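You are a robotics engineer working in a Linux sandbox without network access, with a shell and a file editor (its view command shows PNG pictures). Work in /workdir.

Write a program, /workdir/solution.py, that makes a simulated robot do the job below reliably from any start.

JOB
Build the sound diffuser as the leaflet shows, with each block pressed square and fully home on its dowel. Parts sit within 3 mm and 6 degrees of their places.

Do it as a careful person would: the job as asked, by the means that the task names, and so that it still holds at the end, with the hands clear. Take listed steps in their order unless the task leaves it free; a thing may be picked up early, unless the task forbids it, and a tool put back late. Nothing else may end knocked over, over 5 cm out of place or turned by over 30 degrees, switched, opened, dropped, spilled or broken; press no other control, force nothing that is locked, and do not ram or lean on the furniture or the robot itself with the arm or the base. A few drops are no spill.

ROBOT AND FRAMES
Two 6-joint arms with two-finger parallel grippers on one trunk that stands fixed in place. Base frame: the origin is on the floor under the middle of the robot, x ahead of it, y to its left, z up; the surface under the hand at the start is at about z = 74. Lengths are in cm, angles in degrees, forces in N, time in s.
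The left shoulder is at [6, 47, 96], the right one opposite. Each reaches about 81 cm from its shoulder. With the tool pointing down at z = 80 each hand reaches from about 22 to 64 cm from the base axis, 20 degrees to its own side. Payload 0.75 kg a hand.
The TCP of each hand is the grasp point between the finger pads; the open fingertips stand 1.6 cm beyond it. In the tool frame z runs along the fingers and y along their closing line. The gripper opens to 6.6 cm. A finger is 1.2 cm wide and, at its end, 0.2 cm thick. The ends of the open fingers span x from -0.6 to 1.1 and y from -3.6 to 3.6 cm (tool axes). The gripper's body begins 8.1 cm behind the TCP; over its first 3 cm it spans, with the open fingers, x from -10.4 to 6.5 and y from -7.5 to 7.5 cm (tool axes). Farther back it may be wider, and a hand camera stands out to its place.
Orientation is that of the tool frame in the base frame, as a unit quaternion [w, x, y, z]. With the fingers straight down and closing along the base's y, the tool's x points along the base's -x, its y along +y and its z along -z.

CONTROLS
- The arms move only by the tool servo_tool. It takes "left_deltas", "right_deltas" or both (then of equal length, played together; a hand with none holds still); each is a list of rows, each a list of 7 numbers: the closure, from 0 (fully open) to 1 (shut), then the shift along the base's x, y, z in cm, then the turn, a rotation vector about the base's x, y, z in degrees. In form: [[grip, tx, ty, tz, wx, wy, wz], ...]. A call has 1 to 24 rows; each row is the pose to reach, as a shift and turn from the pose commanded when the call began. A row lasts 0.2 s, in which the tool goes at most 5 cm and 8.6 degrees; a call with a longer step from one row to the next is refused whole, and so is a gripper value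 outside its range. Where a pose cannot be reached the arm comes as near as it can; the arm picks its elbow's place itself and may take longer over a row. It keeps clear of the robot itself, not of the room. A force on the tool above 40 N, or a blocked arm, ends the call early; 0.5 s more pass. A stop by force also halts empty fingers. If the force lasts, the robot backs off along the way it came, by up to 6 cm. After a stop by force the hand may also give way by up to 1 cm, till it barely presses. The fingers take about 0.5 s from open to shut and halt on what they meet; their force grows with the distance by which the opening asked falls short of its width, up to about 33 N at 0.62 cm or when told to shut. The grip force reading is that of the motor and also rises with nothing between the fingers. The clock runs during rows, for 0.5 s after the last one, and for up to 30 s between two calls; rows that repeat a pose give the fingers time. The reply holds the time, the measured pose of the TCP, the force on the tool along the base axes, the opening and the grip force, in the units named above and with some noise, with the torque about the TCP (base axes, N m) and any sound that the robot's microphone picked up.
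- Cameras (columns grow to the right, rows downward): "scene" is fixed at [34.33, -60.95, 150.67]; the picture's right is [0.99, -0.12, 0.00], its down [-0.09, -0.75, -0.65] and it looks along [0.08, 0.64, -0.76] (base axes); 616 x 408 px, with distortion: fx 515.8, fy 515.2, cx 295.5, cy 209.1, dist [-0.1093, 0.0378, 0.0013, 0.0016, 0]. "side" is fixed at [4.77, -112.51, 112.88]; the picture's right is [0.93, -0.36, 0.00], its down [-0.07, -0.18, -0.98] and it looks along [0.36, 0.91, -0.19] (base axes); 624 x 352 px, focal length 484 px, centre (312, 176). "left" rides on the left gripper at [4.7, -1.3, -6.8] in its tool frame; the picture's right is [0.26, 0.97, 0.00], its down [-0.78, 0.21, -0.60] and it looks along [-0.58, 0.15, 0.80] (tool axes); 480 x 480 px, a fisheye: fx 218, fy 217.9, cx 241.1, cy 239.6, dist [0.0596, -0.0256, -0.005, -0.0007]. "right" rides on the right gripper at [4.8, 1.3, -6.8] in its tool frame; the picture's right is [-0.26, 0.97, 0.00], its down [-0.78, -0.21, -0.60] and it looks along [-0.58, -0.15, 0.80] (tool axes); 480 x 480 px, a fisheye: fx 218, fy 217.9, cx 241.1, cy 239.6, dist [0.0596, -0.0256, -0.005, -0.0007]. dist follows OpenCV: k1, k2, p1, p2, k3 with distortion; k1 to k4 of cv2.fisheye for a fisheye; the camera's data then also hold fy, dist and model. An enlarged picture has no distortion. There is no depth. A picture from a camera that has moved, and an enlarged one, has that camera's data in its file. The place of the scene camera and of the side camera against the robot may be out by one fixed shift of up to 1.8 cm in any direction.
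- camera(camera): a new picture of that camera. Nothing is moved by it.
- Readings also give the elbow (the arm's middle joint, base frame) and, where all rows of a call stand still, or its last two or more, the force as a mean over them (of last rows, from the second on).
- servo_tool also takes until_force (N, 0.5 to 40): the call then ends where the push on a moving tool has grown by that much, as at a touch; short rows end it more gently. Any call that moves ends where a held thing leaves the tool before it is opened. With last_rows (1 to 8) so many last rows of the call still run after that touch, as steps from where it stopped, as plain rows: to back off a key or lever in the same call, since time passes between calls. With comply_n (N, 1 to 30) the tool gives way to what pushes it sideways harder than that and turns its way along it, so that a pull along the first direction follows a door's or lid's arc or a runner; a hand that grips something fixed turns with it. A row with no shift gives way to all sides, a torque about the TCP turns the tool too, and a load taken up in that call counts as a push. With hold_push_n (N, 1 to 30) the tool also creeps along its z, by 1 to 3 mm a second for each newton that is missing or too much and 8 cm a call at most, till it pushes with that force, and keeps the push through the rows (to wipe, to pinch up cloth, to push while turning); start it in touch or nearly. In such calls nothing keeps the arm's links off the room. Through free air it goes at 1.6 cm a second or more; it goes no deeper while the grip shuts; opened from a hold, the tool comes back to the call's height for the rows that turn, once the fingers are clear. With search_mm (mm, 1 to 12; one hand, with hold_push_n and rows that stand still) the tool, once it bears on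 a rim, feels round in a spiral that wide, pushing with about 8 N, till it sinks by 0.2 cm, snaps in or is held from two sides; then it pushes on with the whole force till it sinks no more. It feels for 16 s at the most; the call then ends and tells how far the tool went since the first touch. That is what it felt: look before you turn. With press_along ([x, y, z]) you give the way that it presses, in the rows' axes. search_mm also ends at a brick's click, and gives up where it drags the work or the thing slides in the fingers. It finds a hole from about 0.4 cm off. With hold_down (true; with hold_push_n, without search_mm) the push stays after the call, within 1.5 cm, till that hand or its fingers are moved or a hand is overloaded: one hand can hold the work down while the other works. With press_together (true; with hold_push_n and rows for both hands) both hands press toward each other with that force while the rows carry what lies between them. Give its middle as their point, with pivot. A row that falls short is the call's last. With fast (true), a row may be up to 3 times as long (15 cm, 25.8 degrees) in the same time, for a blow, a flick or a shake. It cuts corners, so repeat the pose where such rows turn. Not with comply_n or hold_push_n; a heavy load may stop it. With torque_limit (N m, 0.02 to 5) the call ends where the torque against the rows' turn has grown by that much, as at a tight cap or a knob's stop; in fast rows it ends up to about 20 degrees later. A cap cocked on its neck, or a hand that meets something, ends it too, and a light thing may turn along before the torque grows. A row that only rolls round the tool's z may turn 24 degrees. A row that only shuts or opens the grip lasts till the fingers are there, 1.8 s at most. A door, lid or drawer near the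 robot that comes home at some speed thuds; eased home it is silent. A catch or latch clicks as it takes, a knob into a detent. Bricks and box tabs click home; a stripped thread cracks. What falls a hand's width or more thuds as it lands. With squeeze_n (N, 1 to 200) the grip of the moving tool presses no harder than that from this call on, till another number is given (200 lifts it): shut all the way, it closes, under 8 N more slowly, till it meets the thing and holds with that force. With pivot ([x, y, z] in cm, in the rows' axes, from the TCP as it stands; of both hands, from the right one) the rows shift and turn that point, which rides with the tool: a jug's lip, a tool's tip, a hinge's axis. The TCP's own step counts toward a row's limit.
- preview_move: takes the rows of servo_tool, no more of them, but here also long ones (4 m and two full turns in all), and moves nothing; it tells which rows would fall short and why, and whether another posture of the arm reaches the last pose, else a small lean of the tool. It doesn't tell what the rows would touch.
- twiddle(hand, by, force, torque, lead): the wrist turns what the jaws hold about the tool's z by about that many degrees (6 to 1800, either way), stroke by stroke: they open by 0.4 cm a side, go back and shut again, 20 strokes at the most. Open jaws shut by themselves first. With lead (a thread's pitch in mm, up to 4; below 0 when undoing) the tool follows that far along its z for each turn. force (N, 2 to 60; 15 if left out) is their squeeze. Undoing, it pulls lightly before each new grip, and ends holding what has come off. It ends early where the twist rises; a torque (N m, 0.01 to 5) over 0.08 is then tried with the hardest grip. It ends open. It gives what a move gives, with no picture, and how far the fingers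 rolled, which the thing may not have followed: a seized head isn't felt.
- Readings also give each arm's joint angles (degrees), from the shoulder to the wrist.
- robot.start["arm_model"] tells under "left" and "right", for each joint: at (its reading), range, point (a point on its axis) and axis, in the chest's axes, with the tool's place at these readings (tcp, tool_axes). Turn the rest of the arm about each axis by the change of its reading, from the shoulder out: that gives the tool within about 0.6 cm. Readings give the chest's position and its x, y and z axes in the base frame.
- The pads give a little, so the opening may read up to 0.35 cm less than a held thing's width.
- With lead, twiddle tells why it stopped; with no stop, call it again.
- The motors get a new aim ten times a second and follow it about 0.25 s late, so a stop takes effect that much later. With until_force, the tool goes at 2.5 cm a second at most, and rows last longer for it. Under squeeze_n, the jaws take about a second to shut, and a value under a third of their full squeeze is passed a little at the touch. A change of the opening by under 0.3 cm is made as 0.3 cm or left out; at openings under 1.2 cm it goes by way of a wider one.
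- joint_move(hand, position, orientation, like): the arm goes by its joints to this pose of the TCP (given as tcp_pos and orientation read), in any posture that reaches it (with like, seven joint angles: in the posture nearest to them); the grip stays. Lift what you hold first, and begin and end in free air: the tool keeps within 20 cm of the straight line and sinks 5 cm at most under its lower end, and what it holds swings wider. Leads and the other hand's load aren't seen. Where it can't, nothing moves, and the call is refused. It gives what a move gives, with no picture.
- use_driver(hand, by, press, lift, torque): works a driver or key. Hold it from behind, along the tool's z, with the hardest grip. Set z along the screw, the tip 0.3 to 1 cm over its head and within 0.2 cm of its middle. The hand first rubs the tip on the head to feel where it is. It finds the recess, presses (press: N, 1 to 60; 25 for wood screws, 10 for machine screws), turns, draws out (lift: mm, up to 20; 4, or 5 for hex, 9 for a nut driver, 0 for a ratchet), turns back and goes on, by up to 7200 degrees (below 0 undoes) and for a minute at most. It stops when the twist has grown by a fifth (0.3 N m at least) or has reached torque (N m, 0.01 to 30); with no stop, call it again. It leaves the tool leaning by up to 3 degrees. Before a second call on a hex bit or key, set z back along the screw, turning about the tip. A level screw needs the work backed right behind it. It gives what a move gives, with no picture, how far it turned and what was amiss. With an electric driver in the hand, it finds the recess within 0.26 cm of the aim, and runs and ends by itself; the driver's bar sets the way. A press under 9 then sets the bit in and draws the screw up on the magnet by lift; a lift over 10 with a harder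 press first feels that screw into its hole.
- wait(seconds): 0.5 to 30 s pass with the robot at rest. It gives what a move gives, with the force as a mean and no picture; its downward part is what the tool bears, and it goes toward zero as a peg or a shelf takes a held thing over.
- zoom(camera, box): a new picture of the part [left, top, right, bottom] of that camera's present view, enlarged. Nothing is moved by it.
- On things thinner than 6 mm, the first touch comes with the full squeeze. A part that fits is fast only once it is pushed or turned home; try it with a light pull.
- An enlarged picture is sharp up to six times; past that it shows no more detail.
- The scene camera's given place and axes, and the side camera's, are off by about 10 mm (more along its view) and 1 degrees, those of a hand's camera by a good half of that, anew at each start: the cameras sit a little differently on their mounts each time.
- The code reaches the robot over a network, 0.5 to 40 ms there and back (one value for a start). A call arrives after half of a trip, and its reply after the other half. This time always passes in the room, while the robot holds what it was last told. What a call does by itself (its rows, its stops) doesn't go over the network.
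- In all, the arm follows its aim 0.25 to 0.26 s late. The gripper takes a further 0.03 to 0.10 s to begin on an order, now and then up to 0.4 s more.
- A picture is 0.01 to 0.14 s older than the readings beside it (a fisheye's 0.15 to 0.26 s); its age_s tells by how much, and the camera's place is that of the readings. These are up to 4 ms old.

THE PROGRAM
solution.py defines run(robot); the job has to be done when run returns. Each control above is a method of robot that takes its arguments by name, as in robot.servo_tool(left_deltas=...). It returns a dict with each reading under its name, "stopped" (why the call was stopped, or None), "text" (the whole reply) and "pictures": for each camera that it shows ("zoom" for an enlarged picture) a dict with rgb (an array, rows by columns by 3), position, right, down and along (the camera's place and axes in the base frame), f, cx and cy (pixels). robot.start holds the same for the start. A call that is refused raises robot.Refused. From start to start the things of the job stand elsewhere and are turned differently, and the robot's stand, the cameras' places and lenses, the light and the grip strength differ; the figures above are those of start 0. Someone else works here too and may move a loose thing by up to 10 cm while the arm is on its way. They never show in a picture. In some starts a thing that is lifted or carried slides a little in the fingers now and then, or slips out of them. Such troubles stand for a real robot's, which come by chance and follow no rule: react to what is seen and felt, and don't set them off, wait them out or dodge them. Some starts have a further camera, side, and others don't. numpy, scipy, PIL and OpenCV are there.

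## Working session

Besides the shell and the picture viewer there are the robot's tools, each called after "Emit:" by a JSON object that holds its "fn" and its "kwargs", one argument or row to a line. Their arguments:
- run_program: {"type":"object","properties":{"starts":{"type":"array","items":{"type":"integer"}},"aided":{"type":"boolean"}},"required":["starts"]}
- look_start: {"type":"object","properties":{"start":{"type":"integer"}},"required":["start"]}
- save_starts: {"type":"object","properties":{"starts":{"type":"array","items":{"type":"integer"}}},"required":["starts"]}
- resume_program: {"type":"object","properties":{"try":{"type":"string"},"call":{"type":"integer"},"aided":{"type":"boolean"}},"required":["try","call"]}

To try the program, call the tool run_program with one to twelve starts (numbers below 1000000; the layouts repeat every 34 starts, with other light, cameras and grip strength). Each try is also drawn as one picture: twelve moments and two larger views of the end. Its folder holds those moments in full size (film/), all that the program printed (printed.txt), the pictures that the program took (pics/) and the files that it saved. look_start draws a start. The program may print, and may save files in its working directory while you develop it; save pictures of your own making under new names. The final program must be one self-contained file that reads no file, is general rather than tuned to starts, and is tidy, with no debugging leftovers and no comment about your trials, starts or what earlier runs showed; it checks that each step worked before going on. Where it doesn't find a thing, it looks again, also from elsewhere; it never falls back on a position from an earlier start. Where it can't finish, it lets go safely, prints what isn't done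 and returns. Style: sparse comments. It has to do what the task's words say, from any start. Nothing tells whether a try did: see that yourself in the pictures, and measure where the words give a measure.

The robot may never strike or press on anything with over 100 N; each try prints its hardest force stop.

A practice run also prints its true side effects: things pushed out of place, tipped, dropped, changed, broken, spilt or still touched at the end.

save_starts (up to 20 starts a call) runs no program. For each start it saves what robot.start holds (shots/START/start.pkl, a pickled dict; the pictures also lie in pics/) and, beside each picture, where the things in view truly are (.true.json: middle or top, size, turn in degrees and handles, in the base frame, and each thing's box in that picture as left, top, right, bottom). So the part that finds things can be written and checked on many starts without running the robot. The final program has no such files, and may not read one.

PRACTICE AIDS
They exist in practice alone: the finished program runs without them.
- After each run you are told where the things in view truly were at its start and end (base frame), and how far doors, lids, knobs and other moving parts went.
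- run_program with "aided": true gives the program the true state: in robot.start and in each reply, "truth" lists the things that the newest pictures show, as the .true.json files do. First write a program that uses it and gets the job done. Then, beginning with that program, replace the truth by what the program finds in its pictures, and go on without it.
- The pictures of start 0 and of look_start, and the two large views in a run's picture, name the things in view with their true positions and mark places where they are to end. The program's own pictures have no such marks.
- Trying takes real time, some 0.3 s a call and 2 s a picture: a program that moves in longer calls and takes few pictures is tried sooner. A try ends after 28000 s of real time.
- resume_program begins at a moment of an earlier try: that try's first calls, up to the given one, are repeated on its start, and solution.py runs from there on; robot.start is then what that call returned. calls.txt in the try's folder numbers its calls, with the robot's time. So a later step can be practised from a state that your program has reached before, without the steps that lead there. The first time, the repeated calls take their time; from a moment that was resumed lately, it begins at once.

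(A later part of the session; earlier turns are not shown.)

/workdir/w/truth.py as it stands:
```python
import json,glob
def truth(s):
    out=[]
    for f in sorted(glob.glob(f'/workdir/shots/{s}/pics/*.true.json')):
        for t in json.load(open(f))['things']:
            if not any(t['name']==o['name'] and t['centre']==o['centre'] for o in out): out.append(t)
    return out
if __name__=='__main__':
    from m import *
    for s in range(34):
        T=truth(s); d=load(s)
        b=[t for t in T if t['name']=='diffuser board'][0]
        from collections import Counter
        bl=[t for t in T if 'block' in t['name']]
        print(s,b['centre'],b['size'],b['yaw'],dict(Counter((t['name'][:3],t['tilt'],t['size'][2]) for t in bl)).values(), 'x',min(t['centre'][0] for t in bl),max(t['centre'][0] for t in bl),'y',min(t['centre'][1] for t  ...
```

```bash
cd /workdir/src; cat f_job.py
```

```text
# ---------------------------------------------------------------- the job

# Places to look from: x, y toward the arm's side, z, outward tilt and roll.
VANTAGE = ((46, 10, 100, 15, 140), (57, 22, 98, 35, 150), (45, 32, 98, 10, 80), (40, 16, 102, 0, 40),
           (36, 28, 96, -15, -10), (52, 20, 95, 38, -80), (44, 4, 96, 22, -145))
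FIRM = 33.0  # N, as read; the robot stops at 40


class Job:
    """Each step is chosen from the map as it stands, so one that fails is made good by the next."""

    def __init__(self, robot):
        self.troubles = (Halted, robot.Refused, ValueError)
        self.arms = [Arm(robot, "right"), Arm(robot, "left")]
        self.world = Map(self.arms)
        self.active, self.errand, self.searches = self.arms[1], (), 0
        self.tour, self.views, self.unsure = [], [], []

    def build(self):
        for _ in range(300):
            try:
                if not self.advance():
                    break
            except self.troubles as trouble:
                self.recover(trouble)

    def advance(self):
        """Takes the next step; False if there is none to take."""
        world, pending = self.world, self.world.pending()
        if world.usable is None:
            return self.survey()
        if world.board.trust < 0.9:
            return self.search()
        if self.active.load:
            return self.deliver(self.active)
        for block in world.loose():
            if world.cell_under(block):
                return self.secure(block)
        if not pending:
            return not self.inspect()
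        kind = min((PLAN[r][c] for r, c in pending), key=STEPS.index)
        blocks = [b for b in world.known(kind) if not b.cell]
        if world.complete():
            self.searches, world.lost = 0, []
        elif self.searches < 16 or not blocks:
            return self.search()
        cells = [(r, c) for r, c in pending if PLAN[r][c] == kind]
        if self.put_aside(world.strays(), swept(world.board, 0, 3.0)) or self.make_room(4.0):
            return True
        if len(cells) == COUNT[kind] and self.bring_in(kind):
            return True
        plan = Plan(world, kind, cells)
        cost, block = plan.easiest(blocks)
        if cost > 9 and (self.unblock(kind, cells, blocks, cost) or self.make_room(0.5)):
            return True
        if cost < np.inf:
            return self.fetch(plan, block)
        return any(self.nudge(b, cells) for b in blocks) or self.search(blocks)

    # Moving about

    def use(self, arm):
        if self.active is not arm:
            self.park(self.active)
        self.active = arm

    def ready(self, arm, opening):
        self.use(arm)
        self.rise(arm)
        arm.grip(opening)

    def park(self, arm):
        self.travel(arm, frame(pointing(10 * arm.sign, 0), [27, -42 * arm.sign, 104]))

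    def headroom(self, arm, pose, least):
        """The pose raised till the hand and its load are clear of all round them, as far as the arm goes."""
        need = max(least, 1.5 - self.world.terrain().clearance(pose[None], hand_points(arm), 1.75)[0, 0])
        options = shifted(pose, np.linspace(need, 0, 12)[:, None] * EZ)
        return options[np.argmax(arm.reaches(options))]

    def rise(self, arm, least=0.0):
        pose = self.headroom(arm, arm.pose, least)
        if pose[2, 3] > arm.pose[2, 3] + 0.3:
            arm.line(pose, 0.5)

    def travel(self, arm, pose):
        self.rise(arm)
        arm.anchor()
        arm.follow(route(arm, np.clip(arm.solve(pose), LOW, HIGH), self.world.terrain()), 0.8 if arm.load else 1.0)

    def hover(self, arm, pose, least):
        self.travel(arm, self.headroom(arm, pose, least))
        return self.world.look(arm)

    def descend(self, arm, pose):
        arm.line(pose, 0.3)
        if arm.pose[2, 3] > pose[2, 3] + 0.45:
            raise Halted("the hand met something on its way down")

    # Looking

    def survey(self):
        """One more picture of the tour that calibrates both arms and maps the table."""
        if not self.tour:
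            if self.searches == 4:
                return False
            jitter = self.world.dice.uniform(-1, 1, 5) * [4, 6, 2, 5, 12] * (self.searches > 0)
            self.tour, self.searches = [(a, v + jitter) for a in self.arms for v in VANTAGE], self.searches + 1
        arm, (x, y, z, tilt, roll) = self.tour.pop(0)
        point = np.array([x, -y * arm.sign, z])
        self.use(arm)
        view = self.hover(arm, frame(pointing(heading(point - arm.base), tilt, roll * arm.sign), point), 0)
        self.views += [view] * arm.oriented
        if not self.tour and all(self.world.calibrated(a) for a in self.arms):
            self.world.stake_out(self.views)
            self.views, self.searches = [], 0
        return True

    def observe(self, point, axis=None):
        choice = viewpoint(self.world, [self.active] if self.active.load else self.arms, point, axis)
        if not choice:
            return None
        arm, pose = choice
        self.ready(arm, 0 if arm.load else max(arm.opening, PINCH))
        return self.hover(arm, pose, 0)

    def search(self, blocks=()):
        """Takes one more look for what is amiss, by turns near its last place and anywhere; False after too many."""
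        world, turn = self.world, self.searches % 16
        places = [world.board.pose[:3, 3]] if world.board.trust < 0.9 else [b.pose[:3, 3] for b in blocks] or world.lost
        if places and turn < 8:
            point = places[-1 - turn // 2 % len(places)] + world.dice.normal(0, 1.5 * turn, 3)
        else:
            point = world.dice.choice(GRID[world.usable > 0])
        self.searches += 1
        self.observe(np.r_[point[:2], TABLE + 2])
        return self.searches < 64

    def inspect(self):
        """Checks the finished diffuser from several sides and takes from the map what is not there."""
        world, shares = self.world, {}
        for _ in range(3):
            view = self.observe(world.board.pose[:3, 3] + 8 * EZ)
            for block in world.seated() if view and view.support[world.board][1] > 0.6 else []:
                count, seen = view.support[block]
                shares.setdefault(block, []).extend([seen] * (count > 15))
        for block in [b for b, seen in shares.items() if len(seen) > 1 and max(seen) < 0.25]:
            world.drop(block)
        return not world.pending()

    # Making room

    def shared_area(self):
        """The part of the table that both arms reach, where they hand blocks over."""
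        return np.uint8(distances(self.arms, GRID).max(0) < 64)

    def make_room(self, gain):
        """If the board had better be nearer to an arm: clears its way or, with the way clear, slides it."""
        world = self.world
        for _ in range(4):
            shift = board_slide(world, gain)
            if shift is None:
                return False
            blocks, goal = in_the_way(world, shift), Board(shifted(world.board.pose, shift))
            if not blocks:
                handles = [(board_handle(world, part), part) for part in (shift, shift / 2)]
                return any(handle and self.slide(*handle, part) for handle, part in handles)
            if self.put_aside(blocks, swept(world.board, shift, 1.5) | swept(goal, 0, 3.0), goal.pose[:3, 3]):
                return True
            for block in blocks:
                block.stuck += 1
        return False

    def put_aside(self, blocks, reserved, goal=None):
        for area in (reserved | self.shared_area(), reserved):
            plans = [Plan(self.world, kind, (), area, goal) for kind in STEPS if any(b.kind == kind for b in blocks)]
            options = [(*plan.easiest([b for b in blocks if b.kind == plan.kind]), plan) for plan in plans]
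            cost, block, plan = min(options + [(np.inf, None, None)], key=lambda o: o[0])
            if cost < np.inf:
                return self.fetch(plan, block)
        return False

    def bring_in(self, kind):
        """Fetches a far block of a later step if the blocks of the steps before would bar the way to it."""
        world = self.world
        for block in world.loose():
            if block.kind != kind and distances(self.arms, block.pose[:3, 3]).min() > 63:
                plan = Plan(world, block.kind, (), swept(world.board, 0, 3.0))
                built = [Block(PLAN[r][c], world.board.pose @ seat_pose(PLAN[r][c], (r, c))) for r, c in world.pending()]
                later = plan.pickup(block, [b for b in built if b.length <= block.length])[0]
                if later > plan.pickup(block)[0] + 3 and self.put_aside([block], swept(world.board, 0, 3.0)):
                    return True
        return False

    def unblock(self, kind, cells, blocks, present):
        """Puts aside a block that keeps the wanted ones from being taken or handed over."""
        world, shared = self.world, self.shared_area()
        others = [b for b in world.loose() if b not in blocks]
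        crowding = [b for b in others if min(norm(b.pose[:3, 3] - t.pose[:3, 3]) for t in blocks) < 15]
        central = [b for b in others if shared[on_grid(b.corners())].any()]
        for group in [[b] for b in crowding] + [central, crowding, others]:
            cost, block = Plan(world, kind, cells, without=group).easiest(blocks)
            if cost < present - 2:
                reserved = shared | swept(world.board, 0, 3.0) | footprint(block.corners(), 8.0)
                if self.put_aside([b for b in group if reserved[on_grid(b.corners())].any()], reserved):
                    return True
        return False

    def nudge(self, block, cells):
        """Pushes a block that no hand can take as it lies."""
        world, before = self.world, block.pose
        choice = nudging(Plan(world, block.kind, cells, without=[block]), block)
        if not choice:
            return False
        arm, start, stroke, outcome = choice
        self.ready(arm, NARROW)
        self.hover(arm, start, 6.0)
        if block in world.blocks and norm(between(before, block.pose)[:3]) < 0.7:
            self.descend(arm, start)
            arm.line(shifted(start, stroke), 0.25, False)
            block.pose, block.trust = outcome, 0.5
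            world.loosen(block, resting(1.5, 15))
            arm.line(shifted(start, 0.4 * stroke), 0.4)
            self.rise(arm, 6.0)
            self.observe(outcome[:3, 3])
        return True

    def slide(self, arm, tool, width, shift):
        world, board = self.world, self.world.board
        grasp, before = inverse(board.pose) @ tool, board.pose
        self.ready(arm, width + 1.6)
        self.hover(arm, tool, 6.0)
        if norm(between(before, board.pose)[:3]) > 1.5 or in_the_way(world, shift, 0.0):
            return True
        arm.line(shifted(board.pose @ grasp, 2.0 * EZ), 0.4)
        world.look(arm)
        self.descend(arm, board.pose @ grasp)
        arm.grip(0)
        if abs(arm.gap - width) > 0.3:
            raise Halted("the board is not between the fingers")
        start, before = arm.pose, board.pose
        try:
            arm.line(shifted(start, shift), 0.3, False)
        finally:
            board.pose, board.trust = shifted(before, (arm.pose - start)[:3, 3] * [1, 1, 0]), -0.5
            world.loosen(board, resting(1, 4))
        arm.grip(width + 1.6)
        self.rise(arm, 5.0)
        return True

    # Handling blocks

    def fetch(self, plan, block):
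        world = self.world
        if plan.cells and block.hole_odds < SURE:
            block.peeks += 1
            self.observe(block.pose[:3, 3], block.pose[:3, 2])
            block.weigh_hole(SURE * (block.peeks > 3))
            return True
        _, arm, grasp, opening = plan.pickup(block)
        before = block.pose

        def unmoved(view, share):
            change, (count, seen) = between(before, block.pose), view.support.get(block, (0, 0))
            if block in world.blocks and count > 15 and seen < share:
                block.failures.append(before @ grasp)
                return False
            return block in world.blocks and norm(change[:3]) < 0.7 and norm(change[3:]) < 7

        self.ready(arm, opening)
        if not unmoved(self.hover(arm, before @ grasp, 5.5), 0.55):
            return True
        arm.line(shifted(block.pose @ grasp, 2.5 * EZ), 0.4)
        if not unmoved(world.look(arm), 0.45):
            return True
        block.failures.append(before @ grasp)
        self.descend(arm, block.pose @ grasp)
        arm.grip(0)
        if not arm.holds():
            world.loosen(block, resting(1, 10))
            raise Halted("the block is not between the fingers")
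        world.forget(block)
        block.ride(arm)
        block.local, block.failures, block.stuck, block.presses = squared(block.local), [], 0, 0
        arm.load, self.errand = block, plan.errand
        self.rise(arm, 3.0)
        world.look(arm)
        return True

    def deliver(self, arm):
        for errand in (self.errand, (), (), ()):
            cost, pose, cell = Plan(self.world, arm.load.kind, *errand).destination(arm)
            if cell and cost < np.inf:
                return self.seat(arm, inverse(self.world.board.pose) @ pose, cell)
            if cost < np.inf:
                return self.place(arm, pose)
        return False

    def still_held(self, arm, grasp):
        change = between(grasp, arm.load.local)
        return norm(change[:3]) < 0.4 and norm(change[3:]) < 4

    def place(self, arm, pose):
        block, grasp = arm.load, arm.load.local
        self.hover(arm, pose @ inverse(grasp), 2.5)
        taken = self.world.terrain().clearance(pose[None], lattice(block.half, (3, 3, 5)), 0.5) < -0.5
        if taken or not self.still_held(arm, grasp):
            return True
        block.failures.append(pose)
        arm.line(shifted(pose, -0.1 * EZ) @ inverse(block.local), 0.3)
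        if block.pose[2, 3] > pose[2, 3] + 0.45 and len(block.failures) < 3:
            raise Halted("the block met something on its way down")
        block.pose = frame(pose[:3, :3], [*block.pose[:2, 3], pose[2, 3]])
        return self.release(arm, resting(0.25, 2))

    def release(self, arm, errors):
        block, arm.load = arm.load, None
        block.ride(None)
        block.trust, block.failures = 1.5, []
        self.world.loosen(block, errors)
        arm.grip(PINCH)
        self.rise(arm, 4.5)
        self.world.look(arm)
        return True

    def seat(self, arm, home, cell):
        """Lowers the block past its neighbours onto its dowel; home is in the board's frame."""
        world, block, board = self.world, arm.load, self.world.board
        grasp, before = block.local, board.pose
        foot = apply(grasp, -block.half * EZ)

        def goal(height, offset=(0, 0)):
            return board.pose @ shifted(home, [*offset, height]) @ inverse(block.local)

        def above():
            return (inverse(board.pose) @ block.pose)[2, 3] - home[2, 3]

        def confirm():
            world.look(arm)
            if not self.still_held(arm, grasp) or board.trust < 0.9 or norm(between(before, board.pose)[:3]) > 1:
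                raise Halted("the block or the board has shifted")

        self.travel(arm, self.headroom(arm, goal(0), skyline(world, cell) + 2.0))
        confirm()
        for level, offset in levels(world, cell):
            for attempt in range(5):
                arm.line(goal(level + 0.6, offset), 0.3)
                if attempt or level == skyline(world, cell) or not offset.any():
                    confirm()
                aim = offset + (attempt > 1) * 0.15 * rz(120.0 * attempt)[:2, 0]
                arm.settle(goal(level + 0.3, aim), foot, 0.08)
                arm.line(goal(level - 0.85, aim), 0.2, False)
                for force in (6, 11):
                    if above() > level - 0.5:
                        arm.press(goal(above(), aim), foot, force, 4)
                if above() <= level - 0.5:
                    break
            else:
                block.failures.append(board.pose @ home)
                block.weigh_hole(-min(2.5, block.hole_odds))
                raise Halted("the block does not go down")
        arm.line(goal(0.1), 0.2, False)
        world.look(arm)
        if above() > 0.9:
            raise Halted("the block is not on its dowel")
        arm.press(goal(above()), foot, 14)
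        arm.press(arm.pose, foot, 2)
        return self.release(arm, spread(0.1, 0.1, 0.2, 1, 1, 1.5))

    def secure(self, block):
        """Presses a block that is on its dowel fully home with the fingertips, and checks how it sits."""
        world, cell = self.world, self.world.cell_under(block)
        block.presses += 1
        choice = block.presses < 5 and tamping(world, block)
        if choice:
            arm, touch = choice
            self.ready(arm, NARROW)
            self.hover(arm, block.pose @ touch, 2.5)
            if block not in world.blocks or not world.cell_under(block):
                return True
            arm.line(block.pose @ touch, 0.3, False)
            force, contact = 16.0, block.pose @ touch
            for _ in range(5):
                arm.press(contact, TIP * EZ, force)
                if norm(arm.force) > FIRM:
                    break
                force += min(FIRM + 2 - norm(arm.force), 10)
            firm = norm(arm.force) > FIRM - 5
            self.rise(arm, 4.5)
            arm.grip(PINCH)
            view = world.look(arm)
            if block not in world.blocks or not firm or view.support[block][1] < 0.5:
                return True
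        error = between(seat_pose(block.kind, cell), squared_up(inverse(world.board.pose) @ block.pose))
        home = norm(error[:3]) < 0.25 and norm(error[3:]) < 5
        if home or not choice:
            world.forget(block)
            block.carrier, block.cell, block.trust = world.board, cell, 2.5
            block.local = nudged(seat_pose(block.kind, cell), error * [0, 0, 0, 0, 0, 1])
            self.unsure += [cell] * (not home)
        return True

    def recover(self, trouble):
        arm = self.active
        try:
            if arm.load and not arm.holds():
                block, arm.load = arm.load, None
                self.world.drop(block)
            if not arm.load and arm.opening == 0:
                arm.grip(min(OPEN, max(arm.gap + 1.2, 2.6)))
            self.rise(arm, 3.0)
            self.world.look(arm)
        except self.troubles:
            pass

    def finish(self):
        """Puts down what is still held and takes the hand out of the way."""
        arm, self.errand = self.active, ()
        for _ in range(6):
            try:
                if not arm.load:
                    return self.park(arm)
                if not self.deliver(arm):
                    arm.line(shifted(arm.pose, -self.world.terrain().clearance(arm.pose[None], hand_points(arm), 0)[0, 0] * EZ))
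                    self.release(arm, resting(1, 10))
            except self.troubles as trouble:
                self.recover(trouble)


def levels(world, cell):
    """The heights at which a block passes its neighbours' tops and the dowel's, each with a shift away from them."""
    away = {}
    for other in world.seated():
        step = (cell_centre(cell) - cell_centre(other.cell))[:2] / PITCH
        if norm(step) < 1.5:
            away[other.length] = away.get(other.length, 0) + step / norm(step) ** 4
    return [(h, 0.16 * np.clip(2 * away[h], -1, 1)) for h in sorted(away, reverse=True)] + [(DOWEL_TOP - FLOOR, np.zeros(2))]


def squared(local):
    """The pose in the tool frame that a block takes once the pads lie flat on two of its sides."""
    sides = np.vstack([local[:3, :2].T, -local[:3, :2].T])
    side = sides[sides[:, 1].argmax()]
    turn = rot(unit(np.cross(side, EY)) * np.degrees(np.arccos(min(side[1], 1))))
    middle = turn @ (local[:3, 3] - PAD * EZ) + PAD * EZ
    return frame(turn @ local[:3, :3], middle * [1, 0, 1])


def squared_up(pose):
    """The same upright block, described by the frame that is turned least."""
    options = np.concatenate([pose @ SPINS, pose @ frame(rx(180)) @ SPINS])
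    return options[np.trace(options, axis1=1, axis2=2).argmax()]


def run(robot):
    job = Job(robot)
    try:
        job.build()
    finally:
        job.finish()
    for label, cells in (("no block is seated in", job.world.pending()), ("the block may not be fully home in", job.unsure)):
        if cells:
            print("Not done:", label, ", ".join(f"row {r + 1} column {c + 1}" for r, c in cells))
```

```bash
cd /workdir/src; cat x_log.py; cat build.sh resume.sh; cat ../w/mock.py; cat ../w/brief.py
```

```text
# ---- development logging
import pickle, time, traceback, io, zlib, base64
np.set_printoptions(precision=2, suppress=True, linewidth=250)
OUT = open('out.txt', 'w'); S = dict(t=0, n=0, calls=0, truth=None, looks=[], step=0)
def P(*a): print('%4.0f' % S['t'], *a, file=OUT, flush=True)
class Spy:
    def __init__(s, r): s.r = r; s.start = r.start; s.Refused = r.Refused
    def __getattr__(s, n):
        def f(**k):
            o = getattr(s.r, n)(**k); S['calls'] += 1; S['t'] = o.get('clock', S['t'])
            if n == 'camera': S['truth'] = o.get('truth')
            for l in o.get('text', '').split('\n'):
                if 'sound' in l or 'thud' in l or 'click' in l: P('   SOUND', l[:150])
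                if 'out of reach' in l: P('   REACH', l[:250])
            return o
        return f
class Pk(pickle.Pickler):
    def persistent_id(s, o):
        if isinstance(o, Spy): return 'robot'
        if o is S['J'].troubles: return 'troubles'
        if isinstance(o, type) and globals().get(o.__name__) is o: return o.__name__
class Up(pickle.Unpickler):
    def persistent_load(s, n): return S[n] if n in ('robot', 'troubles') else globals()[n]
def name(b): return '%s(%.1f,%.1f,%.1f)' % (b.kind, *b.pose[:3, 3])
def wrap_(cls, n, before=None, after=None):
    f = getattr(cls, n)
    def g(*a, **k):
        if before: before(*a)
        r = f(*a, **k)
        if after: after(r, *a)
        return r
    setattr(cls, n, g)
tilt_ = lambda t: '%.0f' % np.degrees(np.arccos(np.clip(-t[2, 2], -1, 1)))
def after_look(v, W, a):
    S['n'] += 1; txt = ''
    if a.load:
        txt = ' load %.2f %s' % (a.load.seen, between(S.get('grasp', a.load.local), a.load.local)[[0, 2, 4]]); S['grasp'] = a.load.local
        if 'home' in S: txt += ' err %s' % between(S['home'], inverse(W.board.pose) @ a.load.pose)
    else: S.pop('grasp', 0)
    n, sup = np.array(list(v.support.values()) or [[0, 0]]).T
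    low = [name(t) + '%.1f' % s[1] for t, s in v.support.items() if s[0] > 20 and s[1] < .6]
    sl = between(inverse(a.slack) @ a.pose, a.pose)
    new = ['+' + name(b) for b in W.blocks if b not in S.get('had', ())] if W.usable is not None else []; S['had'] = list(W.blocks)
    P('   v%03d c%d %s n%d sup %.2f/%d slack %.2f/%.2f' % (S['n'], S['calls'], a.side[0], len(W.blocks), n @ sup / max(1, n.sum()), n.sum(), norm(sl[:3]), norm(sl[3:])) + txt, *low, *new)
    S['looks'].append(dict(n=S['n'], call=S['calls'], side=a.side, joints=a.joints, gap=a.gap, error=a.error, pose=v.pose, grey=a.grey, truth=S['truth'], board=W.board and W.board.pose, blocks=[(b.kind, b.pose, b.cell, b.trust, b.hole_odds, b is a.load) for b in W.blocks]))
wrap_(Map, 'look', None, after_look)
wrap_(Map, 'drop', lambda W, b: b.proven and P('   drop', name(b)))
def before_fetch(J, plan, b):
    c, a, g, o = plan.pickup(b); P('FETCH', '' if plan.cells else 'aside', a.side, name(b), 'cost %.1f tilt %s open %.1f hole %.1f' % (c, tilt_(b.pose @ g), o, b.hole_odds), 'q', a.solve(b.pose @ g).round())
wrap_(Job, 'fetch', before_fetch)
wrap_(Job, 'place', lambda J, a, p: P('PLACE', 'up' if p[2, 2] > .9 else 'lying', p[:2, 3], 'tilt', tilt_(p @ inverse(a.load.local))))
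def before_seat(J, a, h, c): S['home'] = h; P('SEAT', c, a.load.kind, a.side, 'tilt', tilt_(h @ inverse(a.load.local)), 'q', a.solve(J.world.board.pose @ h @ inverse(a.load.local)).round())
wrap_(Job, 'seat', before_seat, lambda r, *a: S.pop('home', 0))
err_ = lambda J, b, c: between(seat_pose(b.kind, c), squared_up(inverse(J.world.board.pose) @ b.pose))
def before_secure(J, b): S['cell'] = J.world.cell_under(b); P('SECURE', name(b), err_(J, b, S['cell']))
wrap_(Job, 'secure', before_secure, lambda r, J, b: P('   fixed' if b.cell else '   NOT FIXED', S.get('err')))
sq0 = squared_up
def squared_up(p):
    r = sq0(p); S['err'] = np.r_[wrap(r[:2, 3] - PITCH / 2, PITCH), wrap(r[2, 3] - FLOOR, 1.5), rotvec(r[:3, :3])]; return r
wrap_(Job, 'slide', lambda J, a, t, w, s: P('SLIDE', a.side, s, w, 'tilt', tilt_(t), 'from', J.world.board.pose[:2, 3], heading(J.world.board.pose[:3, 0])))
wrap_(Job, 'search', lambda J, *a: P('SEARCH', J.searches, [len(J.world.known(k)) for k in STEPS], 'board %.1f' % J.world.board.trust))
wrap_(Job, 'unblock', lambda J, *a: P('UNBLOCK', a[0], a[-1]))
wrap_(Job, 'nudge', lambda J, b, c: P('NUDGE', name(b)))
wrap_(Job, 'inspect', lambda J: P('INSPECT'))
def before_recover(J, t):
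    P('TROUBLE', str(t)[:110], 'gap', J.active.gap, J.active.force); S.pop('home', 0)
    if isinstance(t, ValueError): P(traceback.format_exc())
wrap_(Job, 'recover', before_recover)
wrap_(Map, 'stake_out', None, lambda r, W, v: P('SURVEYED', np.array(W.bounds), ' '.join('%s%.1f/%.1f' % (b.kind[:2], b.trust, b.hole_odds) for b in W.blocks)))
def at_(a):
    return ['at', between(S['home'], inverse(S['J'].world.board.pose) @ a.load.pose)[:3]] if 'home' in S and a.load else []
def after_line(r, a, pose, pace=.5, learn=True):
    if not learn or pace <= .3: P('      line miss', between(pose, a.pose)[:3], *at_(a))
wrap_(Arm, 'line', None, after_line)
wrap_(Arm, 'press', None, lambda r, a, p, pt, f, sw=0: P('      press %.0f' % f, 'sway' * (sw > 0), 'F', a.force, 'miss', between(p, a.pose)[:3], *at_(a)))
wrap_(Arm, 'grip', None, lambda r, a, o: o or a.load or P('      gap', a.gap))
def before_advance(J):
    S['step'] += 1
    if J.world.usable is not None:
        f = io.BytesIO(); Pk(f).dump(J); open('s%04d.bin' % S['calls'], 'wb').write(zlib.compress(f.getvalue()))
    if S['t'] > S.get('until', 3500): raise SystemError('time')
wrap_(Job, 'advance', before_advance)
wrap_(Job, 'build', lambda J: S.update(J=J))
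run0 = run
def run(robot):
    try:
        S['robot'] = Spy(robot); S['troubles'] = (Halted, robot.Refused, ValueError)
        if 'STATE' in globals():
            J = Up(io.BytesIO(zlib.decompress(base64.b64decode(STATE)))).load(); globals()['Job'].__new__ = lambda *a: J; Job.__init__ = lambda *a: None
            S['until'] = robot.start['clock'] + SPAN; S['calls'] = CALL
        run0(S['robot'])
    except SystemError: pass
    except Exception: P(traceback.format_exc()); raise
    finally:
        P('END cpu %.0f steps %d' % (time.process_time(), S['step']), 'pending', S['J'].world.pending()); pickle.dump(S['looks'], open('looks.pkl', 'wb'))
#!/bin/sh
cd /workdir/src; cat [a-w]_*.py "$@" > ../solution.py; python -m py_compile ../solution.py
#!/bin/sh
# resume.sh RUN CALL SPAN
cd /workdir/src; printf "\nSTATE='%s'\nCALL=%d\nSPAN=%d\n" "$(base64 -w0 ../runs/$1/s$(printf %04d $2).bin)" $2 $3 > x_state.py; ./build.sh x_log.py x_state.py
from dev import *
from lay import top
class R:
    class Refused(Exception): pass
def run_layout(s,verbose=False,dist=0):
    r=R(); r.start=load(s%34); T=from_truth(truth(s%34)); TT=truth(s%34); log=[]; stats=dict(t=0,minc=9); rng=np.random.default_rng(s)
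    J=Job(r); W=J.world; W.dice=np.random.default_rng(s); J.troubles=()
    plug=[t for t in TT if t['name']=='green plug'][0]['centre']; x,y=GRID[...,0],GRID[...,1]
    def survey():
        W.board,W.blocks=T[0],T[1:]
        for t in T: t.trust=2.5; t.hole_odds=5
        own=np.max([footprint(t.corners(),.75) for t in T],0); far=max([60.0]+[t.corners()[:,0].max()+1.5 for t in T])
        W.usable=np.uint8((x>plug[0]-12.6)&(y<plug[1]-1.5)&(y>plug[1]-90)&(x<far)&(np.hypot(x-42,y+26)<36)|(x>plug[0]-12.6)&(y<plug[1]-1.5)&(y>-30)&(x<far))|own
        W.grey=np.uint8(y>plug[1]-62.5)|own; a=GRID[0,W.usable.any(0),1]; W.bounds=(a.min(),a.max(),far); return True
    J.survey=survey
    class V:
        @property
        def support(s): return {t:(50,1.) for t in W.things()}
    def look(a):
        if W.board: W.board.trust=2.5
        return V()
    W.look=look
    for a in J.arms:
        def follow(path,pace=1,learn=True,a=a):
            if ((path<LOW-.5)|(path>HIGH+.5)).any(): log.append('LIMIT %s'%np.flatnonzero(((path<LOW-.5)|(path>HIGH+.5)).any(0)))
            if len(path)>20 and W.board:
                c=W.terrain().clearance(a.forward(path),hand_points(a),.5).min()
                if c<.7: log.append('CLOSE %.1f'%c)
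            P=a.forward(np.vstack([a.joints,path])); tr=Rotation.from_matrix(P[1:,:3,:3]@P[:-1,:3,:3].transpose(0,2,1)).magnitude()
            stats['t']+=1.3+.23*np.maximum(norm(np.diff(P[:,:3,3],axis=0))/3.6,np.degrees(tr)/6.5).sum()/pace
            a.joints=np.clip(path[-1],LOW,HIGH)
        def grip(o,a=a): a.gap=o if o else .76 if a.opening<3 else 3.9; a.opening=o; stats['t']+=1.4
        def press(p,pt,f,sway=0,a=a): a.joints=a.solve(p); stats['t']+=1.5; a.force=np.array([0,0,f+8.])
        a.follow=follow; a.grip=grip; a.anchor=lambda:0; a.press=press
    f0,p0,s0,d0,u0,b0,se0=J.fetch,J.place,J.seat,J.slide,J.unblock,J.bring_in,J.search
    tilt=lambda t:'%.0f'%np.degrees(np.arccos(np.clip(-t[2,2],-1,1)))
    frames=[top(T,2.5,str(s))]
    def fetch(plan,b):
        if dist and rng.random()<.07:
            for k in range(30):
                p=nudged(b.pose,[*(rng.uniform(3,10)*rz(rng.uniform(0,360))[:2,0]),0,0,0,rng.uniform(-40,40)]); tw=Block(b.kind,p); fp=footprint(tw.corners(),.5)
                if (W.usable>=fp).all() and not any((footprint(t.corners())&fp).any() for t in W.things() if t is not b):
                    b.pose=p; log.append('|MOVED%s(%d,%d)'%(b.kind[:2],*p[:2,3])); return True
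        c,a,g,o=plan.pickup(b); log.append('|%s%s%s(%d,%d)c%.1f t%s%s'%('' if plan.cells else 'park ',a.side[0].upper(),b.kind[:2],*b.pose[:2,3],c,tilt(b.pose@g),' X' if o>6 else '')); r=f0(plan,b)
        if dist and a.load:
            k=6 if rng.random()<.1 else 1; b.local=nudged(b.local,rng.normal(size=6)*k*[.08,0,.08,0,.8,0])
        return r
    def place(a,p): log.append('>%s(%d,%d)t%s'%('up' if p[2,2]>.9 else 'ly',*p[:2,3],tilt(p@inverse(a.load.local)))); return p0(a,p)
    def seat(a,h,c): log.append('>S%d%d t%s'%(*c,tilt(h@inverse(a.load.local)))); return s0(a,h,c)
    def slide(a,t,w,sh): log.append('|SLIDE %s %s'%(a.side[0],sh[:2])); d0(a,t,w,sh); frames.append(top(W.things(),2.5,'')); return True
    def unblock(*k): log.append('|UNBLOCK'); return u0(*k)
    def bring(*k):
        r=b0(*k)
        if r: log.append('BROUGHT')
        return r
    def search(b=()):
        se0(b)
        if b: log.append('|SEARCH'); stats['minc']-=1
        return stats['minc']>6
    n0=J.nudge
    def nudge(b,c):
        p=b.pose; r=n0(b,c); b.trust=2.5; log.append('|NUDGE%s(%d,%d) %s'%(b.kind[:2],*p[:2,3],r and between(p,b.pose)[[0,1,5]].round())); return r
    J.nudge=nudge
    J.fetch,J.place,J.seat,J.slide,J.unblock,J.search,J.bring_in=fetch,place,seat,slide,unblock,search,bring
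    t0=time.time(); J.build(); txt=' '.join(log)
    print(s,'left',len(W.pending()),*['%s %d'%(n,txt.count(k)) for n,k in (('mv','>'),('park','park'),('X',' X'),('unb','UNB'),('br','BROU'),('nudge','NUDGE'),('lim','LIMIT'),('close','CLOSE')) if k in txt],'unsure'*len(J.unsure),'sim %.0f cpu %.0f'%(stats['t'],time.time()-t0),*[l[7:] for l in log if 'SLIDE' in l],flush=True)
    if verbose or W.pending(): print('  ',txt if verbose else txt[-400:])
    frames.append(top(W.things(),2.5,'end')); return frames
if __name__=='__main__':
    v='-v' in sys.argv
    for s in [int(x) for x in sys.argv[1:] if x[0]!='-']: fr=run_layout(s,v,'-d' in sys.argv); save(f'm{s}.png',mont(fr[:2]+fr[-1:],3))
import sys,re
for run in sys.argv[1:]:
    o=run+':'
    for l in open(f'/workdir/runs/{run}/out.txt'):
        t=l[:4].strip(); w=l[5:].split()
        if not w: continue
        if w[0]=='FETCH':
            m=re.search(r'(aside)? (\w)\w+ (\w\w)\w+\((.*?),(.*?),.*cost (\S+) tilt (\d+) open (\S+) hole (\S+)',l)
            o+=' |%s %s%s%s(%d,%d)%s%s'%(t,'p'*bool(m[1]),m[2].upper(),m[3],float(m[4]),float(m[5]),'X'*(m[8]=='6.6'),'?'*(float(m[9])<3))
        elif w[0]=='PLACE': o+='>'+w[1][0]
        elif w[0]=='SEAT': o+='>S'+w[1][1]+w[2][0]
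        elif w[0]=='press': o+='w' if 'sway' in l else ''
        elif w[0]=='SECURE': o+=' T'
        elif w[0]=='NOT': o+='!'
        elif w[0]=='TROUBLE': o+=' [%s %s]'%(t,re.sub(r'the |\(.*?\)','',l[13:].split(' gap')[0])[:52])
        elif w[0]=='SEARCH': o+=' s' if w[-1][0]!='-' and float(w[-1])>.9 else ' b'
        elif w[0] in('SLIDE','UNBLOCK','NUDGE','INSPECT','REACH','SOUND'): o+=' '+w[0]
        elif w[0]=='drop': o+=' -'+w[1][:2]
        elif w[0]=='END': o+=' '+l.strip()[:60]
    print(re.sub(r'(( \S+){1,3}?)\1{3,}',lambda m:m[1]+'*%d'%(len(m[0])//len(m[1])),o))
```

```bash
cd /workdir; python w/brief.py 019_start0 019_start8 019_start9; grep -h -A7 "SLIDE" runs/019_start[089]/out.txt | cut -c1-170 | head -70
```

```text
019_start0: |70 pRcr(35,-10)>u |101 pRor(32,3)>l |122 pLbr(36,12)>u SLIDE b b |179 Rcr(49,-17)>S11 T |217 Rcr(29,-10)>S22 T [254 stopped in row 5 : force on tool passed its limit at] T [266 stopped in row 5 : force on tool passed its limit at] T [274 stopped in row 5 : force on tool passed its limit at] T [283 stopped in row 5 : force on tool passed its limit at] T |285 Lcr(38,23)>S30 T |326 Rcr(32,-18)>S03 T |372 Rte(50,-25)>S12w T [430 stopped in row 5 : force on tool passed its limit at] T |442 Lte(31,22)>u |475 Lte(39,18)>S20 T |517 Lte(60,24)>l |547 Lte(37,20)>u |578 Lte(36,19)>S33 T [624 stopped in row 4 : force on tool passed its limit at] T |636 Ror(37,-28)>u -or |667 Ror(50,-23)>S31w T [723 stopped in row 5 : force on tool passed its limit at] T [733 stopped in row 5 : force on tool passed its limit at] T [743 stopped in row 5 : force on tool passed its limit at] T |755 Ror(41,-17)>l |774 Ror(35,-15)>u |802 Ror(46,-14)>S23 T |851 Ror(63,2)>u |880 Ror(39,-16)>S02 T [934 stopped in row 5 : force on tool passed its limit at] T [943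 stopped in row 5 : force on tool passed its limit at] T |954 Lor(48,25)>l |985 Lor(41,21)>u |1010 Lor(44,18)>S10 T |1062 Lbr(55,18)>S21 T |1119 Rbr(60,-24)>l |1147 Rbr(36,-15)>u |1172 Rbr(50,-5)>S13 T |1229 Rbr(59,-15)>l |1256 Rbr(38,-18)>u |1281 Rbr(51,-6)>S01 T [1344 stopped in row 5 : force on tool passed its limit at] T [1355 stopped in row 5 : force on tool passed its limit at] T INSPECT 1373 END cpu 70 steps 105 pending []
019_start8: |70 pRbr(37,-9)?>l |111 pRcr(42,-19)>l |135 pRcr(49,-19)>l |164 pRbr(65,-15)X>l SLIDE -br [202 stopped in row 9 : held thing left tool; commanded p] b SLIDE b b |232 Lcr(44,14)>S30 T |282 Lcr(67,26)>u -br s s |322 Rcr(44,1)>S11 T [364 stopped in row 5 : force on tool passed its limit at] T |375 Lcr(36,14)>u |404 Rcr(42,1)>S22w T |461 Rcr(37,-29)>l |479 Rcr(44,1)>l |496 Rcr(42,1)X>l |512 Lcr(44,0)>u |543 Rcr(44,0)>u |570 Rcr(39,-28)>S03 T |608 Lte(34,23)>u -te |648 Rte(44,1)>S20 T |706 Rte(35,5) [713 hand met something on its way down] |714 Lte(35,5)>l |741 Rte(41,4)>S12w T |815 Lte(55,22)>l |845 Lte(41,3)>u |873 Rte(39,3)>S33w T s |936 Lor(36,31)? |944 Lor(36,31)>u |978 Ror(43,4)>S31 T |1038 Lor(46,25)>u |1066 Ror(43,3)>S02 -br -br T -br s s |1131 Ror(49,-32)>u>u |1170 Ror(54,-23)>S10 -br -br T |1222 Lor(66,16)>l |1250 Lor(39,8)>u |1284 Ror(45,1)>S23 T |1342 Rbr(42,-42)>u |1366 Rbr(45,-33)>S01 T |1422 Rbr(52,-46)>u |1451 Rbr(46,-33) [1461 stopped in row 5 : held thing left tool; commanded p] -br s |1467 Rbr(46,-33)? |1472 Rbr(46,-33)? |1475 Rbr(46,-33)>S13 T [1531 stopped in row 5 : force on tool passed its limit at] T |1542 Rbr(61,-27)>l |1567 Rbr(52,-31)>u |1602 Rbr(47,-34)>S21 T [1651 stopped in row 5 : force on tool passed its limit at] T INSPECT 1668 END cpu 77 steps 125 pending []
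019_start9: |69 pRbr(31,-6)>l [94 stopped in row 7 : held thing left tool; commanded p] -br s |101 pRbr(34,-9)?>l SLIDE [141 stopped in row 8 : held thing left tool; commanded p] b SLIDE b b |172 Rcr(31,-25)>S11 T [213 stopped in row 5 : force on tool passed its limit at] T |226 Rcr(29,8)>S22 T |266 Rcr(33,-34)>S30 T [302 stopped in row 5 : force on tool passed its limit at] T [313 stopped in row 5 : force on tool passed its limit at] T |325 Lcr(57,11)>u |351 Rcr(31,7)>u |378 Rcr(34,-25)>S03 [388 stopped in row 5 : held thing left tool; commanded p] -cr s |397 Rcr(38,-27)>S03 T |442 Rte(62,-31)>u |470 Rte(52,-48)>S12 T |513 Lte(30,16)>l |543 Lte(33,19)>u |570 Lte(33,17)>S20w T [625 stopped in row 5 : force on tool passed its limit at] T UNBLOCK SLIDE b b UNBLOCK NUDGE -te |686 Rte(67,-10)X>u |712 Rte(34,-26)>S33w T -br |773 Lor(42,20) -or -or>u |803 Lor(53,10)>S10 T |854 Ror(53,-37)>u |883 Ror(54,-30)>S02 T |932 Lor(41,10)>l |957 Lor(36,10)>u |992 Lor(39,10)>S31 T [1038 stopped in row 5 : force on tool passed its limit at] T |1048 Lor(50,20)>l |1070 Lor(38,11)>u>u |1098 Ror(35,8)>S23 T |1159 Rbr(42,-44)>u |1183 Rbr(41,-38)>S01 T |1245 Rbr(44,-25)>u |1275 Rbr(44,-23)>S13 T [1335 stopped in row 5 : force on tool passed its limit at] T [1345 stopped in row 5 : force on tool passed its limit at] T [1354 stopped in row 5 : force on tool passed its limit at] T [1363 stopped in row 5 : force on tool passed its limit at] T |1364 Rbr(59,-22)>l |1390 Rbr(41,-28)>u |1420 Rbr(43,-24)>S21 T [1472 stopped in row 4 : force on tool passed its limit at] T [1482 stopped in row 5 : force on tool passed its limit at] T INSPECT 1499 END cpu 72 steps 118 pending []
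 152 SLIDE right [-13.   6.   0.] 0.76 tilt 15 from [49.23 -1.4 ] -89.98444162203039
 162    v030 c103 r n14 sup 0.83/302 slack 0.03/0.08
 164    v031 c105 r n14 sup 0.86/212 slack 0.06/0.14
 166       line miss [-0.07 -0.14 -0.09]
 167       gap 0.75
 171       line miss [ 0.69 -0.34 -0.09]
 174 SEARCH 0 [4, 3, 4, 3] board -0.5
 177    v032 c113 r n14 sup 0.95/429 slack 0.05/0.10
--
 189 SLIDE right [-14. -12.   0.] 0.76 tilt 15 from [56.07 -0.91] -83.9443983456
 195    drop brown(60.3,-24.5,76.0)
 195    v035 c118 r n14 sup 0.87/262 slack 0.06/0.14 +brown(60.9,-27.4,76.0)
 197    v036 c121 r n14 sup 0.81/195 slack 0.05/0.12
 198       line miss [-0.19 -0.2  -0.18]
 199       gap 0.76
 202 TROUBLE stopped in row 9 (right hand): the held thing left the tool; the commanded pose is now the measured one gap 0.0 [ 1.  -0.4 -0.4]
 205    v037 c127 r n14 sup 0.84/267 slack 0.05/0.05
--
 209 SLIDE right [-11.  -8.   0.] 0.76 tilt 15 from [52.34 -4.93] -87.76938222116956
 214    v039 c134 r n14 sup 0.86/212 slack 0.04/0.16
 216    v040 c136 r n14 sup 0.88/178 slack 0.04/0.14
 217       line miss [-0.02 -0.06 -0.07]
 218       gap 0.76
 222       line miss [0.06 0.11 0.08]
 225 SEARCH 0 [4, 3, 4, 3] board -0.5
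 229    v041 c144 r n14 sup 0.89/321 slack 0.11/0.16
--
 125 SLIDE right [-13.   0.   0.] 0.76 tilt 0 from [48.92 -6.72] -90.18754818156481
 133    v025 c98 r n14 sup 0.87/282 slack 0.04/0.09
 135    v026 c100 r n14 sup 0.87/234 slack 0.04/0.03
 137       line miss [-0.12 -0.13 -0.2 ]
 138       gap 0.76
 141 TROUBLE stopped in row 8 (right hand): the held thing left the tool; the commanded pose is now the measured one gap 0.0 [-0.7 -0.6 -0.3]
 143    v027 c106 r n14 sup 0.88/249 slack 0.02/0.03
 143 SEARCH 0 [4, 3, 4, 3] board 0.8
--
 147 SLIDE right [-8. -1.  0.] 0.76 tilt 0 from [44.63 -6.56] -87.2981850059422
 156    v029 c115 r n14 sup 0.91/208 slack 0.01/0.08
 158    v030 c117 r n14 sup 0.92/173 slack 0.02/0.06
 160       line miss [0.01 0.07 0.03]
 160       gap 0.76
 163       line miss [ 0.25 -0.22 -0.38]
 166 SEARCH 0 [4, 3, 4, 3] board -0.5
 169    v031 c125 r n14 sup 0.90/347 slack 0.02/0.03
--
 636 SLIDE right [ 1. -3.  0.] 0.76 tilt 0 from [36.95 -6.11] -74.65511944828758
 648    v128 c468 r n14 sup 0.87/511 slack 0.03/0.08
 650    v129 c470 r n14 sup 0.89/435 slack 0.01/0.09
 652       line miss [ 0.03 -0.01 -0.06]
 653       gap 0.76
 654       line miss [-0.28  0.43 -0.11]
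 657 SEARCH 0 [4, 3, 4, 3] board -0.5
 661    v130 c478 r n14 sup 0.87/611 slack 0.07/0.08
```

```bash
cd /workdir; cat w/rep.py w/dev.py | cut -c1-260; grep -h -A9 "SECURE" runs/019_start8/out.txt | cut -c1-150 | head -40
```

```text
from dev import *
import json
def looks(run):
    L=pickle.load(open(f'/workdir/runs/{run}/looks.pkl','rb'))
    files=[f for f in sorted(glob.glob(f'/workdir/runs/{run}/pics/*.png'),key=lambda f:int(os.path.basename(f).split('_')[0])) if ('_left' in f or '_right' in f) and '/000_' not in f]
    for l,f in zip(L,files): l['file']=f; assert l['side'] in f
    return {l['n']:l for l in L}
def pic(f):
    d=json.load(open(f[:-3]+'json')); d['rgb']=cv2.imread(f)[...,::-1].copy(); return d
def masked(v,l,margin=5):
    a=Arm.__new__(Arm); sg=1 if l['side']=='right' else -1
    tool=tool_pose(l['joints']+l['error'][:6],np.array([6,-47*sg,96.])+l['error'][6:9])
    v.pose=inverse(tool)@l['pose']
    pieces=[np.vstack(p) for f in finger_sections(l['gap']) for p in zip(f,f[1:])]
    for p in pieces+[BODY[0,0]+CORNERS*BODY[0,1]*[1,.2,1]+y*EY for y in range(-6,7,3)]: v.cover(v.clear,p,0,margin)
    v.pose=l['pose']; return v
def view_of(l):
    v=masked(View(pic(l['file'])),l); v.classify(l['grey']); return v
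def things_of(l):
    B=Board(l['board']); out=[B]
    for k,p,c,t,h,held in l['blocks']:
        if not held: out.append(Block(k,p))
    return out
if __name__=='__main__':
    L=looks(sys.argv[1]); x,y=np.meshgrid(np.arange(95,15,-.125),np.arange(80,-80,-.125),indexing='ij'); P=np.stack([x,y,0*x+74],-1)
    best=np.full(x.shape,1e9); im=np.zeros(x.shape+(3,))
    for n in range(1,15):
        v=view_of(L[n]); px=v.project(P); d=np.where(v.is_clear(px),norm(P-v.pose[:3,3]),1e9); m=d<best; im[m]=v.pick(v.rgb,px)[m]; best=np.minimum(best,d)
    im=np.uint8(255*(im/255)**.7).copy()
    for X in range(20,95,10): cv2.line(im,(0,(95-X)*8),(1280,(95-X)*8),(255,255,255)); cv2.putText(im,str(X),(2,(95-X)*8-2),0,.4,(255,255,0))
    for Y in range(-70,80,10): cv2.line(im,((80-Y)*8,0),((80-Y)*8,640),(255,255,255)); cv2.putText(im,str(Y),((80-Y)*8+2,12),0,.4,(255,255,0))
    save('a.png',im)
import sys,os,pickle,time,glob
SRC='/workdir/src/'
for _f in sorted(glob.glob(SRC+'[a-w]_*.py')): exec(compile(open(_f).read(),_f,'exec'))
from m import load,mont,save
from truth import truth
np.set_printoptions(precision=2,suppress=True,linewidth=200)
def from_truth(T):
    out=[]
    for t in T:
        if 'board' in t['name']: out.insert(0,Board(frame(rz(t['yaw']),[*t['centre'][:2],TABLE])@frame(origin=[0,.05,0])))
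        elif 'block' in t['name']:
            out.append(Block(t['name'].split()[0],frame(rz(t['yaw'])@ry(t['tilt']),t['centre'])))
    return out
def draw(view,traces=(),things=None,s=2):
    im=cv2.resize(np.clip(255*(view.rgb/255)**.8,0,255).astype(np.uint8),None,fx=s,fy=s,interpolation=cv2.INTER_CUBIC)
    m=cv2.resize(view.clear,None,fx=s,fy=s,interpolation=cv2.INTER_NEAREST)==0
    im[m]=im[m]*0.8+np.array([0,0,50])
    for tr in traces:
        P,g,w=tr.residuals(things,1.5); U=(view.project(P)+.5)*s-.5
        for u,ww in zip(U,w): cv2.circle(im,tuple(int(x) for x in u.round()),1,(0,255,0) if ww>.15 else (255,255,0) if ww>.03 else (255,0,0),-1)
    return im
 264 SECURE cream(36.4,-6.9,77.6) [ 0.06 -0.03  0.09  0.25  0.1   0.44]
 274    v050 c174 r n14 sup 0.86/301 slack 0.03/0.06
 276       line miss [-0.04 -0.07  0.06]
 277       press 16  F [ 3.1  2.8 25.3] miss [-0.02 -0.07 -0.11]
 279       press 25  F [ 1.7  2.1 33.1] miss [-0.02 -0.07 -0.13]
 282    v051 c180 r n14 sup 0.88/384 slack 0.04/0.04
 282    fixed [-0.01 -0.03  0.1   0.68 -0.1   0.45]
 282 FETCH  left cream(67.1,26.0,75.5) cost 2.0 tilt 30 open 5.0 hole 4.1 q [-20.  55.  64.   3.  29.  -1.]
 290    v052 c183 l n14 sup 0.92/151 slack 0.11/0.17
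 292    v053 c185 l n14 sup 0.91/149 slack 0.10/0.14
--
 355 SECURE cream(44.4,-11.8,77.5) [ 0.02  0.07 -0.02  0.36 -0.12  0.37]
 359    v066 c228 r n14 sup 0.90/320 slack 0.03/0.06
 360       line miss [0.01 0.04 0.16]
 362       press 16  F [ 4.2  2.8 21.3] miss [ 0.    0.04 -0.01]
 364 TROUBLE stopped in row 5 (right hand): the force on the tool passed its limit at 40 N (the readings are from after the gap 1.62 [ 0.6 -0.7  5. ]
 365    v067 c233 r n14 sup 0.88/343 slack 0.05/0.03
 365 SECURE cream(44.4,-11.8,77.5) [ 0.03  0.04 -0.01  0.19 -0.29  0.33]
 368    v068 c236 r n14 sup 0.89/330 slack 0.05/0.09
 369       line miss [-0.09  0.04  0.08]
 371       press 16  F [-0.8  2.6 25.1] miss [-0.05  0.05  0.02]
 372       press 26  F [-1.5  0.2 34.6] miss [-0.05  0.06  0.  ]
 375    v069 c242 r n14 sup 0.89/406 slack 0.01/0.07
 375    fixed [ 0.03  0.03 -0.01  0.12 -0.33  0.35]
 375 FETCH  left cream(36.7,14.5,76.0) cost 2.9 tilt 45 open 5.0 hole 3.0 q [-61.  59.  62.  32.  92.  37.]
 384    v070 c245 l n14 sup 0.98/410 slack 0.11/0.20
 386    v071 c247 l n14 sup 0.97/416 slack 0.07/0.14
--
 449 SECURE cream(39.8,-15.7,77.5) [-0.02 -0.   -0.04  0.18 -0.06  0.21]
 452    v083 c292 r n14 sup 0.90/247 slack 0.12/0.05
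 454       line miss [0.08 0.05 0.07]
 455       press 16  F [ 0.4  1.6 17.2] miss [0.07 0.05 0.02]
 457       press 26  F [ 2.3  3.4 31.7] miss [ 0.07  0.05 -0.01]
 458       press 29  F [ 3.5  3.3 35.6] miss [ 0.07  0.05 -0.03]
 461    v084 c299 r n14 sup 0.90/465 slack 0.08/0.07
 461    fixed [-0.03  0.01 -0.04  0.24 -0.    0.16]
 461 FETCH  right cream(37.5,-29.8,76.0) cost 3.4 tilt 15 open 5.0 hole 3.0 q [ 18.  23. 123.  33.  31. -97.]
 463    v085 c301 r n14 sup 0.87/541 slack 0.04/0.14
--
 597 SECURE cream(47.6,-20.7,77.5) [ 0.03  0.02 -0.02  0.34 -0.21  0.42]
```

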